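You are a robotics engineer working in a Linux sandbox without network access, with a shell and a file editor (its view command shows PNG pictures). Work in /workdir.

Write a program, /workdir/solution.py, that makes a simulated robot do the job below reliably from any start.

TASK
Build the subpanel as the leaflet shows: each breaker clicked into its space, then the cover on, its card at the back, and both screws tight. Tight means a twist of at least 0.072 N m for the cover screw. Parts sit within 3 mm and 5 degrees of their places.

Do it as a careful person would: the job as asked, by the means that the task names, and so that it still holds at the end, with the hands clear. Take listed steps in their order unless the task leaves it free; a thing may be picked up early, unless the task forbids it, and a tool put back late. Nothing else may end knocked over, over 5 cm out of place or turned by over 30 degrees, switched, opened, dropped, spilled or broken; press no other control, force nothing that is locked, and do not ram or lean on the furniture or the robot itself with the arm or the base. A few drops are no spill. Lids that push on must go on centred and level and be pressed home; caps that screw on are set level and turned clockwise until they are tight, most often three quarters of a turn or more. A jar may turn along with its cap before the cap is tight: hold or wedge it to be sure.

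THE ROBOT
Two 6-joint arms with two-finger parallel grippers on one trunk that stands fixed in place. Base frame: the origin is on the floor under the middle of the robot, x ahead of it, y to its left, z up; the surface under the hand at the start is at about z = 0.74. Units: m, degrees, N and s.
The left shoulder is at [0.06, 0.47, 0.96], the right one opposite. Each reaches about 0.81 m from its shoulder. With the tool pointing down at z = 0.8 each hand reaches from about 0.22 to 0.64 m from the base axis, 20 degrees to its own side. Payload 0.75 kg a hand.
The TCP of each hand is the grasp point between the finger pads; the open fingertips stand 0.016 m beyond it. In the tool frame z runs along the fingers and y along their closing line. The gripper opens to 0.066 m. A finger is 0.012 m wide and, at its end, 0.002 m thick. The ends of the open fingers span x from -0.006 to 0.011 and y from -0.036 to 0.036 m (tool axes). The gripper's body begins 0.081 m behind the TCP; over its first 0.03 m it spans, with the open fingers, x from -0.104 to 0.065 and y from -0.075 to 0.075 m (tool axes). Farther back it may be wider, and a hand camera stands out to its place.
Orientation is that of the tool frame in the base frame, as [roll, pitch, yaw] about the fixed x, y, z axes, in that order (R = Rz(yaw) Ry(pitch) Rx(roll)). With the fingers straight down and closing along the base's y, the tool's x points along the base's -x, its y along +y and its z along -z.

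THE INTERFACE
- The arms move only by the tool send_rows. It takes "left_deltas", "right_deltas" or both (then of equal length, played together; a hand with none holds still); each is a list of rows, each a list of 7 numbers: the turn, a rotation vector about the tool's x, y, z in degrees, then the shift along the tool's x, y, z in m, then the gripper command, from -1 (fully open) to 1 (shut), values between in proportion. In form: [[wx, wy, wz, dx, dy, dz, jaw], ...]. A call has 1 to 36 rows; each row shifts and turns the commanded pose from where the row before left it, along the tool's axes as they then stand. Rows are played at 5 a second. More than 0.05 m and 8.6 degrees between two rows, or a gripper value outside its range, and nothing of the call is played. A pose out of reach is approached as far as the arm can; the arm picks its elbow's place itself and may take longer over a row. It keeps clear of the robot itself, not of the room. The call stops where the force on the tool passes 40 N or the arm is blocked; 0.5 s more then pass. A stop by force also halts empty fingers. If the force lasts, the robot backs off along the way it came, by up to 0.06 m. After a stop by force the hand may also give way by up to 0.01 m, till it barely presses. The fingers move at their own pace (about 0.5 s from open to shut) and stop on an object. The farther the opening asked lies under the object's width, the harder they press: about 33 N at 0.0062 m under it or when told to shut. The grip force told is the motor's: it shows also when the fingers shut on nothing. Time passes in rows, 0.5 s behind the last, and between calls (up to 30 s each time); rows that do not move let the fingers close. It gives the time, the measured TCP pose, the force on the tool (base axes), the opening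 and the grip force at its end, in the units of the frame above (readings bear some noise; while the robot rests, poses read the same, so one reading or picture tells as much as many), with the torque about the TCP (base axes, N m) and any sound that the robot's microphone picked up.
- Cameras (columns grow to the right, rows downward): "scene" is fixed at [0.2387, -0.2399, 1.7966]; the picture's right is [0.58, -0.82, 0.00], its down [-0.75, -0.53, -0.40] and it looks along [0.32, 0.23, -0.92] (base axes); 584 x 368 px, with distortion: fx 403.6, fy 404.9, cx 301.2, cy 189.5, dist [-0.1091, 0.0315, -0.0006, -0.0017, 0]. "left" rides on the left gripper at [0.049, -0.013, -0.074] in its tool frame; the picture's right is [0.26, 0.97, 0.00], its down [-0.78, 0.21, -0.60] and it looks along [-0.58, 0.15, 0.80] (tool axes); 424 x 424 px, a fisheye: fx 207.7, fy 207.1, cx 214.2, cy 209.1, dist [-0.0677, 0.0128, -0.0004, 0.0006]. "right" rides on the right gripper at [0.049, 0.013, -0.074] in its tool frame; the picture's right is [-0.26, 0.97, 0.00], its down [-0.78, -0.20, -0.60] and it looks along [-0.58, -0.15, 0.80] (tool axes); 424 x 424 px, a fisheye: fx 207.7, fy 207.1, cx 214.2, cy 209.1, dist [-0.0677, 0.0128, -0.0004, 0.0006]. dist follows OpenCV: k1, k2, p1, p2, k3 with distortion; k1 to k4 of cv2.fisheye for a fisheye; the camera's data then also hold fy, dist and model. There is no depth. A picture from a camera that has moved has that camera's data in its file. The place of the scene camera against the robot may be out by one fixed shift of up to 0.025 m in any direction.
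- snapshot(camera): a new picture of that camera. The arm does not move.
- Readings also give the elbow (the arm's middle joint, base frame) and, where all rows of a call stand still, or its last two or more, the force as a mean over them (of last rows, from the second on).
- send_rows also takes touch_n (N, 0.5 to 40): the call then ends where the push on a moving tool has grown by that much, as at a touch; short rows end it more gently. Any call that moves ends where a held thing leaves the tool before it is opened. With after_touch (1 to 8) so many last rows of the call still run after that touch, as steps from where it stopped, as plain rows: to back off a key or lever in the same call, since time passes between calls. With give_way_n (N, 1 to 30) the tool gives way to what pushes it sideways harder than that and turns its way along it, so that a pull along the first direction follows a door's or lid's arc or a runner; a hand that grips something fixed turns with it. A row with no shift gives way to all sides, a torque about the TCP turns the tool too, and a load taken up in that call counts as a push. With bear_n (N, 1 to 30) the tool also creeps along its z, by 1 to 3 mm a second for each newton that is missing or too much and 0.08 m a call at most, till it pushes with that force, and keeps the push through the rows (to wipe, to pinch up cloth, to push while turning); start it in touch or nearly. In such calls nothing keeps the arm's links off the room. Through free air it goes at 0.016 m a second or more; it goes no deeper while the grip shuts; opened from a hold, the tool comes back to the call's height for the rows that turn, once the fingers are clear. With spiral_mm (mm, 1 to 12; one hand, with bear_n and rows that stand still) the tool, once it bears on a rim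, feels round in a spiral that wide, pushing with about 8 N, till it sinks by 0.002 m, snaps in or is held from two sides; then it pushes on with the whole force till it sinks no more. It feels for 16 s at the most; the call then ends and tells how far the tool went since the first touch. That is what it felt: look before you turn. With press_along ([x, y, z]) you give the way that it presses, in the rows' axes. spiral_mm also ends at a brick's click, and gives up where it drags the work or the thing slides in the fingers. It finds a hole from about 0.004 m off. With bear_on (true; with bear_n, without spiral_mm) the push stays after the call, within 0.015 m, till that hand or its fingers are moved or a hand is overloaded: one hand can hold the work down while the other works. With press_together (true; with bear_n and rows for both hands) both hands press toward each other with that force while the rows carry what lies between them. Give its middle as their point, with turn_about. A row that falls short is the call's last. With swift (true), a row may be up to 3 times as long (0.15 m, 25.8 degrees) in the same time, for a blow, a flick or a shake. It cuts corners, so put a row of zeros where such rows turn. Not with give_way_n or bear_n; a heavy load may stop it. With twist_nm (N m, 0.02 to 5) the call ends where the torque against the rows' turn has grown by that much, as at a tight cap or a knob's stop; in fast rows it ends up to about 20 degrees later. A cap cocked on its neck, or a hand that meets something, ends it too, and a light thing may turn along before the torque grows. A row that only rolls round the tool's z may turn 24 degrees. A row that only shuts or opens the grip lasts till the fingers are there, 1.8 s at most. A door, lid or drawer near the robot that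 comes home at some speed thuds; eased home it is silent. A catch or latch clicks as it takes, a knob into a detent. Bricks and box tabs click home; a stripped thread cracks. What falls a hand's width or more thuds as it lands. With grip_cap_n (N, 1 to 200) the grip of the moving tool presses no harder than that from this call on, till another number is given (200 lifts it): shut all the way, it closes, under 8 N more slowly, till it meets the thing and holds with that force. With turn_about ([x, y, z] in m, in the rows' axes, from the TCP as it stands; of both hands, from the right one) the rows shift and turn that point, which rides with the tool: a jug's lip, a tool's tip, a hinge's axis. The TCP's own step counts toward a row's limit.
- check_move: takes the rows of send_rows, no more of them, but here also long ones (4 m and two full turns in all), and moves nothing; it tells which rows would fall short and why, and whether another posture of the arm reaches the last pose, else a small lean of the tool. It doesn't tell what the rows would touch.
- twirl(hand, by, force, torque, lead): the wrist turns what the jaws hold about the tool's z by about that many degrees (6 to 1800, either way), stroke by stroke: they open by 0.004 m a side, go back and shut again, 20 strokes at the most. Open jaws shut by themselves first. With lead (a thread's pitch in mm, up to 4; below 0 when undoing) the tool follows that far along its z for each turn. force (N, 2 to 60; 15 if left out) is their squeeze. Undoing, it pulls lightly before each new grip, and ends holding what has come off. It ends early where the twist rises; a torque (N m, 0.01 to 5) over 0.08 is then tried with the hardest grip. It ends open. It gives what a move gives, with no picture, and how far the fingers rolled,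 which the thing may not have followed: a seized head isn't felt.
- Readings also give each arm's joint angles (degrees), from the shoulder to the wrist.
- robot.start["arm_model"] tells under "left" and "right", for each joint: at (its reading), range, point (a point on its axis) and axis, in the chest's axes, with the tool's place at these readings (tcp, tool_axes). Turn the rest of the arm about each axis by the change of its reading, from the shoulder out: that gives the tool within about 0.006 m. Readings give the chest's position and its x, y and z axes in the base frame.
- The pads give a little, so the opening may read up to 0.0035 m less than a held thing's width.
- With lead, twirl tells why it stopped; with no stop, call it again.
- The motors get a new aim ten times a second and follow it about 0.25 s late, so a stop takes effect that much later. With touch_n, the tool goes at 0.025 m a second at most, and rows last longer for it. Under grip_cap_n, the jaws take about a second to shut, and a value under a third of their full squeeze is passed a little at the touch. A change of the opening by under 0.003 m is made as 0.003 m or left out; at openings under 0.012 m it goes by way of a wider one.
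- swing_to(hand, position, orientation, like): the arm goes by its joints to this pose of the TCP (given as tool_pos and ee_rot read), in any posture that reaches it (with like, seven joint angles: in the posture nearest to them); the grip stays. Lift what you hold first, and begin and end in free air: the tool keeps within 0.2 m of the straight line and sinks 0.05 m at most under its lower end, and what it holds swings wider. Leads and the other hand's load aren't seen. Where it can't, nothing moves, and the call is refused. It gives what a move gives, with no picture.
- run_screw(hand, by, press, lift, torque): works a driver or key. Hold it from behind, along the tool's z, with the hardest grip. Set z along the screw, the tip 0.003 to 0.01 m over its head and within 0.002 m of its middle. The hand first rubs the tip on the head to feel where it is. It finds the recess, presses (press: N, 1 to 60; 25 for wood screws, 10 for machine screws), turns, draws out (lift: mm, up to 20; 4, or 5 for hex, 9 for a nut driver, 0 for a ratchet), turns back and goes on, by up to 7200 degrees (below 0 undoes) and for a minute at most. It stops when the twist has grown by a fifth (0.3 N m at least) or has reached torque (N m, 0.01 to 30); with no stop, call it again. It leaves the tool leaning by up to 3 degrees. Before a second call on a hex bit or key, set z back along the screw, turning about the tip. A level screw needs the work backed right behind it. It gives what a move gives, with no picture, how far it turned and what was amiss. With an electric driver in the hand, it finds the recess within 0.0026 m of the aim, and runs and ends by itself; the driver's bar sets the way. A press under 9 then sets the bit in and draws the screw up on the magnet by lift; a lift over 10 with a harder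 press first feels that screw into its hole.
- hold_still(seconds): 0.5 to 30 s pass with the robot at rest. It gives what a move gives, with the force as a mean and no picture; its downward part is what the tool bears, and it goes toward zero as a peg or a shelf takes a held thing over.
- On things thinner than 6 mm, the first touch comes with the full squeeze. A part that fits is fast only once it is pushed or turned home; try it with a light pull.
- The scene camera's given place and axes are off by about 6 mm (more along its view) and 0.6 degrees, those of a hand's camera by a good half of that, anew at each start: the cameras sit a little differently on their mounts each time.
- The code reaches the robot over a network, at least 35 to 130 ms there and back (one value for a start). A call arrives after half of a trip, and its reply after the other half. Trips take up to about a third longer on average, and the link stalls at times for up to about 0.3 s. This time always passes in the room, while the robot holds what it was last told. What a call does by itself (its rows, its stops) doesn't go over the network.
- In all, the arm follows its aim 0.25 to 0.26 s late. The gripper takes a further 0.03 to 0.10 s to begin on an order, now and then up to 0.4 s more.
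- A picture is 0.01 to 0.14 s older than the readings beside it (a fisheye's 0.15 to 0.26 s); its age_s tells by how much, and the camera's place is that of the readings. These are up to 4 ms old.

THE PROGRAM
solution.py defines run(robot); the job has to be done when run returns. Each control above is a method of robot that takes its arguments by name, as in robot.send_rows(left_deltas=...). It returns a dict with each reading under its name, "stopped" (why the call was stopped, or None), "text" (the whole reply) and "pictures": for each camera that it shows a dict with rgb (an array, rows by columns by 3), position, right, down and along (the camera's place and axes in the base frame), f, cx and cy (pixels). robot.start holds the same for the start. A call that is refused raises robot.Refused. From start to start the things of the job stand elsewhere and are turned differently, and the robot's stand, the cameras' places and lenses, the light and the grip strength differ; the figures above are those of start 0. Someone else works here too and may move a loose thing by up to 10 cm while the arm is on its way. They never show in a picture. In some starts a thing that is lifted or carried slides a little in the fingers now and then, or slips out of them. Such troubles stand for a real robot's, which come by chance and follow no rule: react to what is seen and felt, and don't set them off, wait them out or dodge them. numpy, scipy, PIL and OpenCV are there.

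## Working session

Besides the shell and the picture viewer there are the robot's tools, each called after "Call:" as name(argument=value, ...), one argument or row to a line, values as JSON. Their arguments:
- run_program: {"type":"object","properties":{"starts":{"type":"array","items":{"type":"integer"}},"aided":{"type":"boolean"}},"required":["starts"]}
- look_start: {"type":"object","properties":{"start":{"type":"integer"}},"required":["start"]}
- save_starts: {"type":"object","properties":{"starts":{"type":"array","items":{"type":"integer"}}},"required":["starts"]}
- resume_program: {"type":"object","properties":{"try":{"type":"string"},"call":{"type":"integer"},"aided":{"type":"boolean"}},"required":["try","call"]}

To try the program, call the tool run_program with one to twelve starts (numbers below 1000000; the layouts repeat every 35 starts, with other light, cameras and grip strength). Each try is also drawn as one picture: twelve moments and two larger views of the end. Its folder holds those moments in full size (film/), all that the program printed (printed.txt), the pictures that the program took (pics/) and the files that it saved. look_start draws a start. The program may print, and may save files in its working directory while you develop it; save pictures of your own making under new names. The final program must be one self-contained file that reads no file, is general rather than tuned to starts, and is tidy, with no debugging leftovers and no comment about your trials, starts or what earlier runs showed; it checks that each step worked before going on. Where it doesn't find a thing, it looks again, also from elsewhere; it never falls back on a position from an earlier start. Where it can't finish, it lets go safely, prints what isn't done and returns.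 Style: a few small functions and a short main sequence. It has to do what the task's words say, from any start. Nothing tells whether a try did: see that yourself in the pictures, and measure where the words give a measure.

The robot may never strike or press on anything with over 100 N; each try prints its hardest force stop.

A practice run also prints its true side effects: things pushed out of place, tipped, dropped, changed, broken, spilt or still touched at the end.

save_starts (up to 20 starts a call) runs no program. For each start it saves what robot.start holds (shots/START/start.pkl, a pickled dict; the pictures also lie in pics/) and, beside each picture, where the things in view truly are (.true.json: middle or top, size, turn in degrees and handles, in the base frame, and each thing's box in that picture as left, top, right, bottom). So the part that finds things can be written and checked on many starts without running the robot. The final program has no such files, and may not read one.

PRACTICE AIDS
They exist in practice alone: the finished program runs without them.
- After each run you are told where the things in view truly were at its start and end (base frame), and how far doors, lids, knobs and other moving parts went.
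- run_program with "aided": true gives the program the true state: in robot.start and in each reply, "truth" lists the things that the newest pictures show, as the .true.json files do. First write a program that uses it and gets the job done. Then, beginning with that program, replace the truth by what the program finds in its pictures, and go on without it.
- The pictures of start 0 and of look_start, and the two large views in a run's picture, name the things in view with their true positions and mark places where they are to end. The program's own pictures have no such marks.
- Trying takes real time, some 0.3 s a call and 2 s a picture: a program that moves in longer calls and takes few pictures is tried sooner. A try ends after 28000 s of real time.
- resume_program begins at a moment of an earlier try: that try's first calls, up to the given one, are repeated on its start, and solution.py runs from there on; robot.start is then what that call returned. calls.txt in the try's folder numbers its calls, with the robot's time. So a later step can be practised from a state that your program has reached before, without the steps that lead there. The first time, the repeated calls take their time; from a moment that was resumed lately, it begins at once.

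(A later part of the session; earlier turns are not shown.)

```bash
cd /workdir && ls && wc -l src/*.py
```

```text
S.py
__pycache__
build.py
dims.py
dv.py
errfit.py
errfit2.py
ex.py
gt.py
layouts.py
lib.py
log.txt
mont.py
pics
runs
sd.py
sfm.py
shots
solution.py
src
start0
survey_only.py
sv.py
t1.py
t2.py
t_cal.py
t_find.py
t_lag.py
t_plan.py
top.py
up.py
v
zv.py
  176 src/a_geom.py
  140 src/b_arm.py
  113 src/c_calib.py
  148 src/d_shapes.py
   83 src/e_fit.py
  182 src/f_find.py
  161 src/g_plan.py
  155 src/h_act.py
  117 src/i_arrange.py
   45 src/j_breakers.py
    5 src/z_dev.py
 1325 total
```

```bash
cd /workdir && cat src/a_geom.py src/b_arm.py src/c_calib.py
```

```text
import collections
import functools
import itertools

import cv2
import numpy as np
from scipy.spatial import ConvexHull
from scipy.spatial.transform import Rotation

inv, norm = np.linalg.inv, np.linalg.norm
X, Y, Z = np.eye(3)
BENCH = 0.74
HANDS = ("left", "right")


# ---------------------------------------------------------------- frames

def rot(axis, degrees):
    x, y, z = axis
    c, s = np.cos(np.radians(degrees)), np.sin(np.radians(degrees))
    cross = np.array([[0, -z, y], [z, 0, -x], [-y, x, 0]])
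    return np.eye(3) + s * cross + (1 - c) * cross @ cross


def turn(vector):
    """The rotation for a rotation vector in degrees."""
    angle = norm(vector)
    return rot(np.asarray(vector) / angle, angle) if angle > 1e-9 else np.eye(3)


def rotvec(R):
    return Rotation.from_matrix(R[:3, :3]).as_rotvec(degrees=True)


def frame(R=np.eye(3), p=(0, 0, 0)):
    M = np.eye(4)
    M[:3, :3], M[:3, 3] = R, p
    return M


def shift(x, y, z):
    return frame(p=(x, y, z))


def apply(M, points):
    return np.asarray(points) @ M[:3, :3].T + M[:3, 3]


def unit(v):
    return v / norm(v, axis=-1, keepdims=True)


def wrap(degrees):
    return (degrees + 180) % 360 - 180


def heading(v):
    return np.degrees(np.arctan2(v[1], v[0]))


def gap(A, B):
    """Shift (m) and turn (degrees) that take frame A to frame B, in base axes."""
    return np.r_[B[:3, 3] - A[:3, 3], rotvec(B[:3, :3] @ A[:3, :3].T)]


def nudged(M, step):
    return frame(turn(step[3:]) @ M[:3, :3], M[:3, 3] + step[:3])


# ---------------------------------------------------------------- arm kinematics

SHOULDER = {"left": np.array([0.06, 0.47, 0.96]), "right": np.array([0.06, -0.47, 0.96])}
UPPER, FORE, WRIST = np.array([0.0595, 0, 0.3]), 0.3, 0.1997
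DOWN = np.diag([-1.0, 1.0, -1.0])


def links(hand, q):
    """Elbow, wrist and tool frame for six joint angles."""
    R = rot(Z, q[0]) @ rot(Y, q[1])
    elbow = SHOULDER[hand] + R @ UPPER
    R = R @ rot(Y, q[2])
    wrist = elbow + FORE * R[:, 2]
    R = R @ rot(Z, q[3]) @ rot(Y, q[4]) @ rot(Z, q[5])
    return elbow, wrist, frame(R, wrist + WRIST * R[:, 2])


def forward(hand, q):
    return links(hand, q)[2]


def stretch(hand, M):
    return norm(M[:3, 3] - WRIST * M[:3, 2] - SHOULDER[hand])


def inverse(hand, M):
    """Joint angles for a tool frame, elbow up and wrist bent downward."""
    w = M[:3, 3] - WRIST * M[:3, 2] - SHOULDER[hand]
    upper, offset = norm(UPPER), np.arctan2(UPPER[0], UPPER[2])
    bend = np.arccos(np.clip((w @ w - upper ** 2 - FORE ** 2) / (2 * upper * FORE), -1, 1))
    lift = np.arctan2(norm(w[:2]), w[2]) - np.arctan2(FORE * np.sin(bend), upper + FORE * np.cos(bend))
    q = np.array([heading(w), np.degrees(lift - offset), np.degrees(bend + offset)])
    R = (rot(Z, q[0]) @ rot(Y, q[1] + q[2])).T @ M[:3, :3]
    return np.r_[q, heading(R[:, 2]), np.degrees(np.arccos(np.clip(R[2, 2], -1, 1))),
                 heading([-R[2, 0], R[2, 1]])]


def pointing(hand, p, lean=0, side=0, roll=0):
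    """A tool frame at p that points down, leaning away from the shoulder and sideways."""
    away = heading(np.asarray(p) - SHOULDER[hand])
    return frame(rot(Z, away) @ rot(Y, -lean) @ rot(X, side) @ DOWN @ rot(Z, roll), p)


# ---------------------------------------------------------------- pictures

class View:
    """A hand camera's picture with the camera's frame (x right, y down, z along the view)."""

    def __init__(self, picture, hand, q, opening):
        self.rgb, self.hand, self.q, self.opening = picture["rgb"], hand, q, opening
        self.focal = np.array([picture["f"], picture["fy"]])
        self.centre = np.array([picture["cx"], picture["cy"]])
        self.dist = picture["dist"]
        self.camera = self.tool = None

    def tones(self):
        """The picture's tones, balanced so that its wood looks as usual."""
        wood = self.rgb[wooden(self.rgb)]
        usual = wood[wood.sum(1) >= np.median(wood.sum(1))] if len(wood) > 2000 else [PAINTS["wood"]]
        return tone(self.rgb * (PAINTS["wood"] / np.median(usual, axis=0)))

    def clear(self):
        """Where the picture shows the room and not the hand."""
        rays = self.rays(np.stack(np.meshgrid(*[np.arange(1.5, n, 4) for n in self.rgb.shape[1::-1]]), -1))
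        clear = trace(self, rays.reshape(-1, 3), [])[1].reshape(rays.shape[:2]) != HIDDEN
        return cv2.resize(cv2.erode(clear.astype(np.uint8), np.ones((3, 3))), self.rgb.shape[1::-1])

    def bent(self, angle):
        k, a2 = self.dist, angle * angle
        return 1 + a2 * (k[0] + a2 * (k[1] + a2 * (k[2] + a2 * k[3])))

    def pixels(self, points):
        c = (points - self.camera[:3, 3]) @ self.camera[:3, :3]
        r = np.hypot(c[..., 0], c[..., 1]) + 1e-12
        angle = np.arctan2(r, c[..., 2])
        scale = angle * self.bent(np.minimum(angle, 1.5)) / r
        return c[..., :2] * scale[..., None] * self.focal + self.centre

    def rays(self, pixels):
        xy = (pixels - self.centre) / self.focal
        r = angle = norm(xy, axis=-1, keepdims=True) + 1e-12
        for _ in range(8):
            angle = r / self.bent(angle)
        return np.concatenate([xy / r * np.sin(angle), np.cos(angle)], -1) @ self.camera[:3, :3].T

    def on_plane(self, pixels, height):
        d = self.rays(pixels)
        return self.camera[:3, 3] + d * (height - self.camera[2, 3]) / np.minimum(d[..., 2:], -1e-3)


def camera_frame(picture):
    axes = np.array([picture["right"], picture["down"], picture["along"]]).T
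    return frame(Rotation.from_matrix(axes).as_matrix(), picture["position"])


def sample(image, pixels, method=cv2.INTER_LINEAR):
    uv = np.asarray(pixels, np.float32)
    values = cv2.remap(image, uv.reshape(-1, uv.shape[-2] if uv.ndim > 2 else 1, 2), None, method)
    return values.reshape(uv.shape[:-1] + image.shape[2:])


def grid(x0, x1, y0, y1, cell, height=BENCH):
    x, y = np.meshgrid(np.arange(x0, x1, cell), np.arange(y0, y1, cell), indexing="ij")
    return np.stack([x, y, np.full_like(x, height)], -1)



# ---------------------------------------------------------------- arm control

OPEN = 0.066
POSE_WEIGHT = np.array([1000, 1000, 700, 0.5, 0.5, 0.6])
JOINT_SETS = np.array(list(itertools.product((0.0, 1.0), repeat=6)))[1:]
JOINT_JUMP = np.array([0.06, 0.12, 0.14, 0.17, 0.25, 0.2])


def read_pose(reply, hand):
    angles = Rotation.from_euler("xyz", reply[hand + "_ee_rot"], degrees=True)
    return frame(angles.as_matrix(), reply[hand + "_tool_pos"])


def read_joints(reply, hand):
    return inverse(hand, read_pose(reply, hand))


def lag(hand, q, side, load):
    """How far a joint's command has to lead it, against gravity and friction, when it turns to that side."""
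    elbow, wrist, tool = links(hand, q)
    out = rot(Z, q[0])[:, 0]
    masses = np.array([0.3 * SHOULDER[hand] + 0.7 * elbow, 0.45 * elbow + 0.55 * wrist,
                       wrist + 0.075 * tool[:3, 2]]) @ out
    shoulder = np.array([7.5, 7.5, 7.5 + 2 * load]) @ (masses - SHOULDER[hand] @ out)
    forearm = 7.5 * np.sum(masses[1:] - elbow @ out)
    sag = np.array([0, -0.18 * shoulder, -0.12 * forearm, 0, 0, 0])
    return sag + side * np.array([0.2, 0.54 + 0.085 * abs(shoulder), 0.48, 0.26, 0.28, 0.24])


def between(A, B, step=0.01, degrees=3):
    """Frames on the straight way from A to B."""
    way = gap(A, B)
    count = int(max(norm(way[:3]) / step, norm(way[3:]) / degrees)) + 1
    return [nudged(A, way * k / count) for k in range(1, count + 1)]


class Arm:
    """One arm: `tool` is its true tool frame, `q` its joints as read and `command` what its motors were told."""

    def __init__(self, robot, hand):
        self.robot, self.hand, self.jaw, self.load = robot, hand, -1.0, 0.0
        self.mount = inv(read_pose(robot.start, hand)) @ camera_frame(robot.start["pictures"][hand])
        self.error, self.bias, self.side = np.zeros(12), np.zeros(6), np.ones(6)
        self.take(robot.start)
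        self.command, self.unsure, self.parked = self.q, True, False

    def take(self, reply):
        self.reply = reply
        self.q = read_joints(reply, self.hand)
        self.opening = reply[self.hand + "_width"]
        self.force = np.array(reply[self.hand + "_contact_force"])
        return reply

    @property
    def tool(self):
        return forward(self.hand, self.q + self.error[:6])

    def joints_for(self, M):
        return inverse(self.hand, M) - self.error[:6]

    def sync(self):
        """Sets the command outright, after a call that has changed it by an unknown amount."""
        self.command, self.unsure = self.q + lag(self.hand, self.q, self.side, self.load) + self.bias, False
        M = forward(self.hand, self.command)
        angles = Rotation.from_matrix(M[:3, :3]).as_euler("xyz", degrees=True)
        mirror = [-1, 1, 1, 1, -1, 1, -1] if self.hand == "left" else 1
        self.take(self.robot.swing_to(hand=self.hand, position=M[:3, 3].tolist(), orientation=angles.tolist(),
                                      like=(np.insert(self.command, 2, 0) * mirror).tolist()))

    def send(self, commands, **options):
        """Plays joint commands as rows; False if the call was stopped."""
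        rows, last = [], forward(self.hand, self.command)
        for q in commands:
            for M in between(last, forward(self.hand, q), 0.048, 8.4):
                step, last = inv(last) @ M, M
                rows.append((np.r_[rotvec(step), step[:3, 3], self.jaw].tolist(), M))
        for first in range(0, len(rows), 36):
            steps, frames = zip(*rows[first:first + 36])
            self.take(self.robot.send_rows(**{self.hand + "_deltas": list(steps)}, **options))
            self.command = inverse(self.hand, frames[-1])
            if self.reply["stopped"] or "out of reach" in self.reply["text"]:
                self.command = self.q + lag(self.hand, self.q, self.side, self.load) + self.bias
                self.unsure = True
                return False
        return True

    def follow(self, path, extra=0.0, free=True, **options):
        """Takes the joints along a path. In free air it also learns what is left of their lag."""
        commands, at, run = [self.command], self.q.copy(), np.zeros(6)
        for q in path:
            moving = abs(q - at) > 0.04
            side = np.where(moving, np.sign(q - at), self.side)
            run = run * (side == self.side) + moving * abs(q - at)
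            at, self.side = np.where(moving, q, at), side
            commands.append(np.where(moving, q + lag(self.hand, q, side, self.load) + self.bias + extra, commands[-1]))
        done = self.send(commands[1:] + commands[-1:] * 2, **options)
        if done and free:
            self.bias += np.where(run > 0.5, 0.25, 0) * np.clip(at - self.q, -0.6, 0.6)
        return done

    def line(self, M, step=0.01, **options):
        return self.follow([self.joints_for(F) for F in between(self.tool, M, step, 300 * step)], **options)

    def settle(self, M, within=0.8, tries=8):
        """Brings the tool to within so many mm of a frame, turning as few of the sticky joints as will do."""
        extra = np.zeros(6)
        for _ in range(tries):
            miss = gap(self.tool, M) * POSE_WEIGHT
            if norm(miss[:2]) < within and abs(miss[2]) < 1.5 * within and norm(miss[3:]) < 0.8:
                break
            q = self.q + self.error[:6]
            J = np.array([gap(self.tool, forward(self.hand, q + d)) for d in np.eye(6) * 0.01]).T * 100
            J *= POSE_WEIGHT[:, None]
            steps = np.linalg.pinv(J * JOINT_SETS[:, None, :]) @ miss
            cost = ((steps @ J.T - miss) ** 2).sum(1) + JOINT_SETS @ (JOINT_JUMP * norm(J, axis=0)) ** 2
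            goal = self.q + steps[cost.argmin()]
            self.follow([goal], extra, free=False)
            extra += 0.6 * (goal - self.q) * JOINT_SETS[cost.argmin()]
        return norm(gap(self.tool, M)[:3]) * 1000

    def grip(self, opening, **options):
        self.jaw = 1 - 2 * opening / OPEN
        self.send([self.command] * 2, **options)
        return self.opening

    def picture(self):
        return self.robot.snapshot(camera=self.hand)["pictures"][self.hand]

    def view(self, picture):
        view = View(picture, self.hand, inverse(self.hand, camera_frame(picture) @ inv(self.mount)), self.opening)
        posed(view, self.mount, self.error)
        return view

    def rest(self):
        self.send([self.command] * 3)

    def look(self):
        return self.view(self.picture())

# ---------------------------------------------------------------- calibration on the bench's grain

AREA = (0.22, 0.90, -0.72, 0.62)


def wooden(rgb):
    r, g, b = np.moveaxis(cv2.GaussianBlur(rgb, (0, 0), 1.0).astype(np.float32) + 1, -1, 0)
    return (r > 1.2 * b) & (g > 1.1 * b) & (r < 1.6 * g) & (r > 35)


def grain(view, cell):
    """The bench as this view shows it from above: fine contrast, and where that is bare wood."""
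    points = grid(*AREA, cell).astype(np.float32)
    uv = view.pixels(points)
    rgb = sample(view.rgb, uv, cv2.INTER_CUBIC)
    away = points - view.camera[:3, 3]
    near = np.hypot(away[..., 0], away[..., 1]) < -1.5 * away[..., 2]
    wood = cv2.morphologyEx(wooden(rgb).astype(np.uint8), cv2.MORPH_CLOSE, np.ones((5, 5)))
    wood &= near & (norm(uv - view.centre, axis=-1) < 203)
    wood = cv2.erode(wood, np.ones((7, 7))).astype(np.float32)
    grey = np.log(rgb.sum(-1, dtype=np.float32) + 20)
    smooth = cv2.GaussianBlur(grey * wood, (0, 0), 4) / (cv2.GaussianBlur(wood, (0, 0), 4) + 1e-3)
    return (cv2.GaussianBlur(grey, (0, 0), 0.8) - smooth) * wood, wood


def matched_patches(first, second, reach, step, half=18):
    """Yields a patch's cell in the first map, its cell in the second and the match's weight."""
    edge = half + reach
    both = cv2.blur(first[1] * second[1], (2 * half, 2 * half))
    for i, j in np.argwhere(both[edge:-edge:step, edge:-edge:step] > 0.8) * step + edge:
        score = cv2.matchTemplate(second[0][i - edge:i + edge + 1, j - edge:j + edge + 1],
                                  first[0][i - half:i + half + 1, j - half:j + half + 1],
                                  cv2.TM_CCORR_NORMED)
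        a, b = np.unravel_index(score.argmax(), score.shape)
        if score[a, b] < 0.6 or min(a, b) == 0 or max(a, b) == 2 * reach:
            continue
        n = score[a - 1:a + 2, b - 1:b + 2].astype(float)
        mixed = (n[0, 2] + n[2, 0] - n[2, 2] - n[0, 0]) / 4
        bend = np.array([[2 * n[1, 1] - n[2, 1] - n[0, 1], mixed], [mixed, 2 * n[1, 1] - n[1, 2] - n[1, 0]]])
        sharp, axes = np.linalg.eigh(bend)
        if sharp[0] > 1e-4:
            fine = np.linalg.solve(bend, [n[2, 1] - n[0, 1], n[1, 2] - n[1, 0]]) / 2
            if norm(fine) < 2:
                yield (i, j), fine + (i + a - reach, j + b - reach), (axes * np.sqrt(sharp / 0.1)).T


def grain_matches(views, cell, reach, step):
    """Pairs of rays, in their cameras' axes, that meet on the bench."""
    maps = [grain(view, cell) for view in views]
    found = []
    for i, j in itertools.combinations(range(len(views)), 2):
        for a, b, weight in matched_patches(maps[i], maps[j], reach, step):
            ends = [np.array([AREA[0] + u * cell, AREA[2] + v * cell, BENCH]) for u, v in (a, b)]
            found.append((i, j, apply(inv(views[i].camera), ends[0]), apply(inv(views[j].camera), ends[1]),
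                          weight / cell))
    return [np.array(column) for column in zip(*found)]


def bench_hits(cameras, rays):
    """Where rays meet the bench, and how that moves with a camera's shift and turn."""
    d = np.einsum("nij,nj->ni", cameras[:, :3, :3], rays)
    v = d * ((BENCH - cameras[:, 2, 3]) / d[:, 2])[:, None]
    slide = np.eye(3) - d[:, :, None] / d[:, 2, None, None] * Z
    swing = np.radians(np.cross(np.eye(3), v[:, None, :]).transpose(0, 2, 1))
    return (cameras[:, :3, 3] + v)[:, :2], np.concatenate([slide, slide @ swing], 2)[:, :2]


def posed(view, mount, error):
    """Sets a view's frames from six joint offsets and the mount's shift and turn."""
    view.tool = forward(view.hand, view.q + error[:6])
    view.camera = view.tool @ nudged(mount, error[6:])
    return view.camera


def fit_errors(views, mounts, errors, matches, spread):
    """Refines both arms' errors; each view may also stray a little on its own."""
    first, second, rays1, rays2, weight = matches
    count = 24 + 6 * len(views)
    expected = np.r_[np.tile([3.0] * 6 + [0.003] * 3 + [0.4] * 3, 2),
                     np.tile([0.0003] * 3 + [0.08] * 3, len(views))]
    x = np.r_[errors["left"], errors["right"], np.zeros(count - 24)]
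    for tolerance in spread * np.array([10, 7, 5, 3, 2, 1.5, 1, 1, 1]):
        cameras, chain = [], np.zeros((len(views), 6, count))
        for n, view in enumerate(views):
            at = 12 * HANDS.index(view.hand)
            camera = posed(view, mounts[view.hand], x[at:at + 12])
            for k, step in enumerate(np.eye(12) * 1e-4):
                chain[n, :, at + k] = gap(camera, posed(view, mounts[view.hand], x[at:at + 12] + step)) * 1e4
            chain[n, :, 24 + 6 * n:30 + 6 * n] = np.eye(6)
            cameras.append(nudged(camera, x[24 + 6 * n:30 + 6 * n]))
        cameras = np.array(cameras)
        (p1, move1), (p2, move2) = bench_hits(cameras[first], rays1), bench_hits(cameras[second], rays2)
        miss = np.einsum("nij,nj->ni", weight, p1 - p2)
        trust = 1 / (1 + (miss ** 2).sum(1) / tolerance ** 2) / tolerance
        J = (weight @ (move1 @ chain[first] - move2 @ chain[second]) * trust[:, None, None]).reshape(-1, count)
        x -= np.linalg.solve(J.T @ J + np.diag(expected ** -2.0),
                             J.T @ (miss * trust[:, None]).ravel() + x / expected ** 2)
    errors.update(left=x[:12], right=x[12:24])
    agreeing = norm(miss, axis=1) < 2 * spread
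    return np.bincount(np.r_[first[agreeing], second[agreeing]], minlength=len(views))


def calibrate(views, mounts, errors):
    """Finds the joint offsets and camera mounts; returns each view's count of agreeing matches."""
    for cell, reach, step, spread in ((0.002, 24, 16, 1), (0.002, 8, 16, 0.5), (0.00125, 4, 24, 0.4)):
        for view in views:
            posed(view, mounts[view.hand], errors[view.hand])
        support = fit_errors(views, mounts, errors, grain_matches(views, cell, reach, step), spread)
    for view in views:
        posed(view, mounts[view.hand], errors[view.hand])
    return support
```

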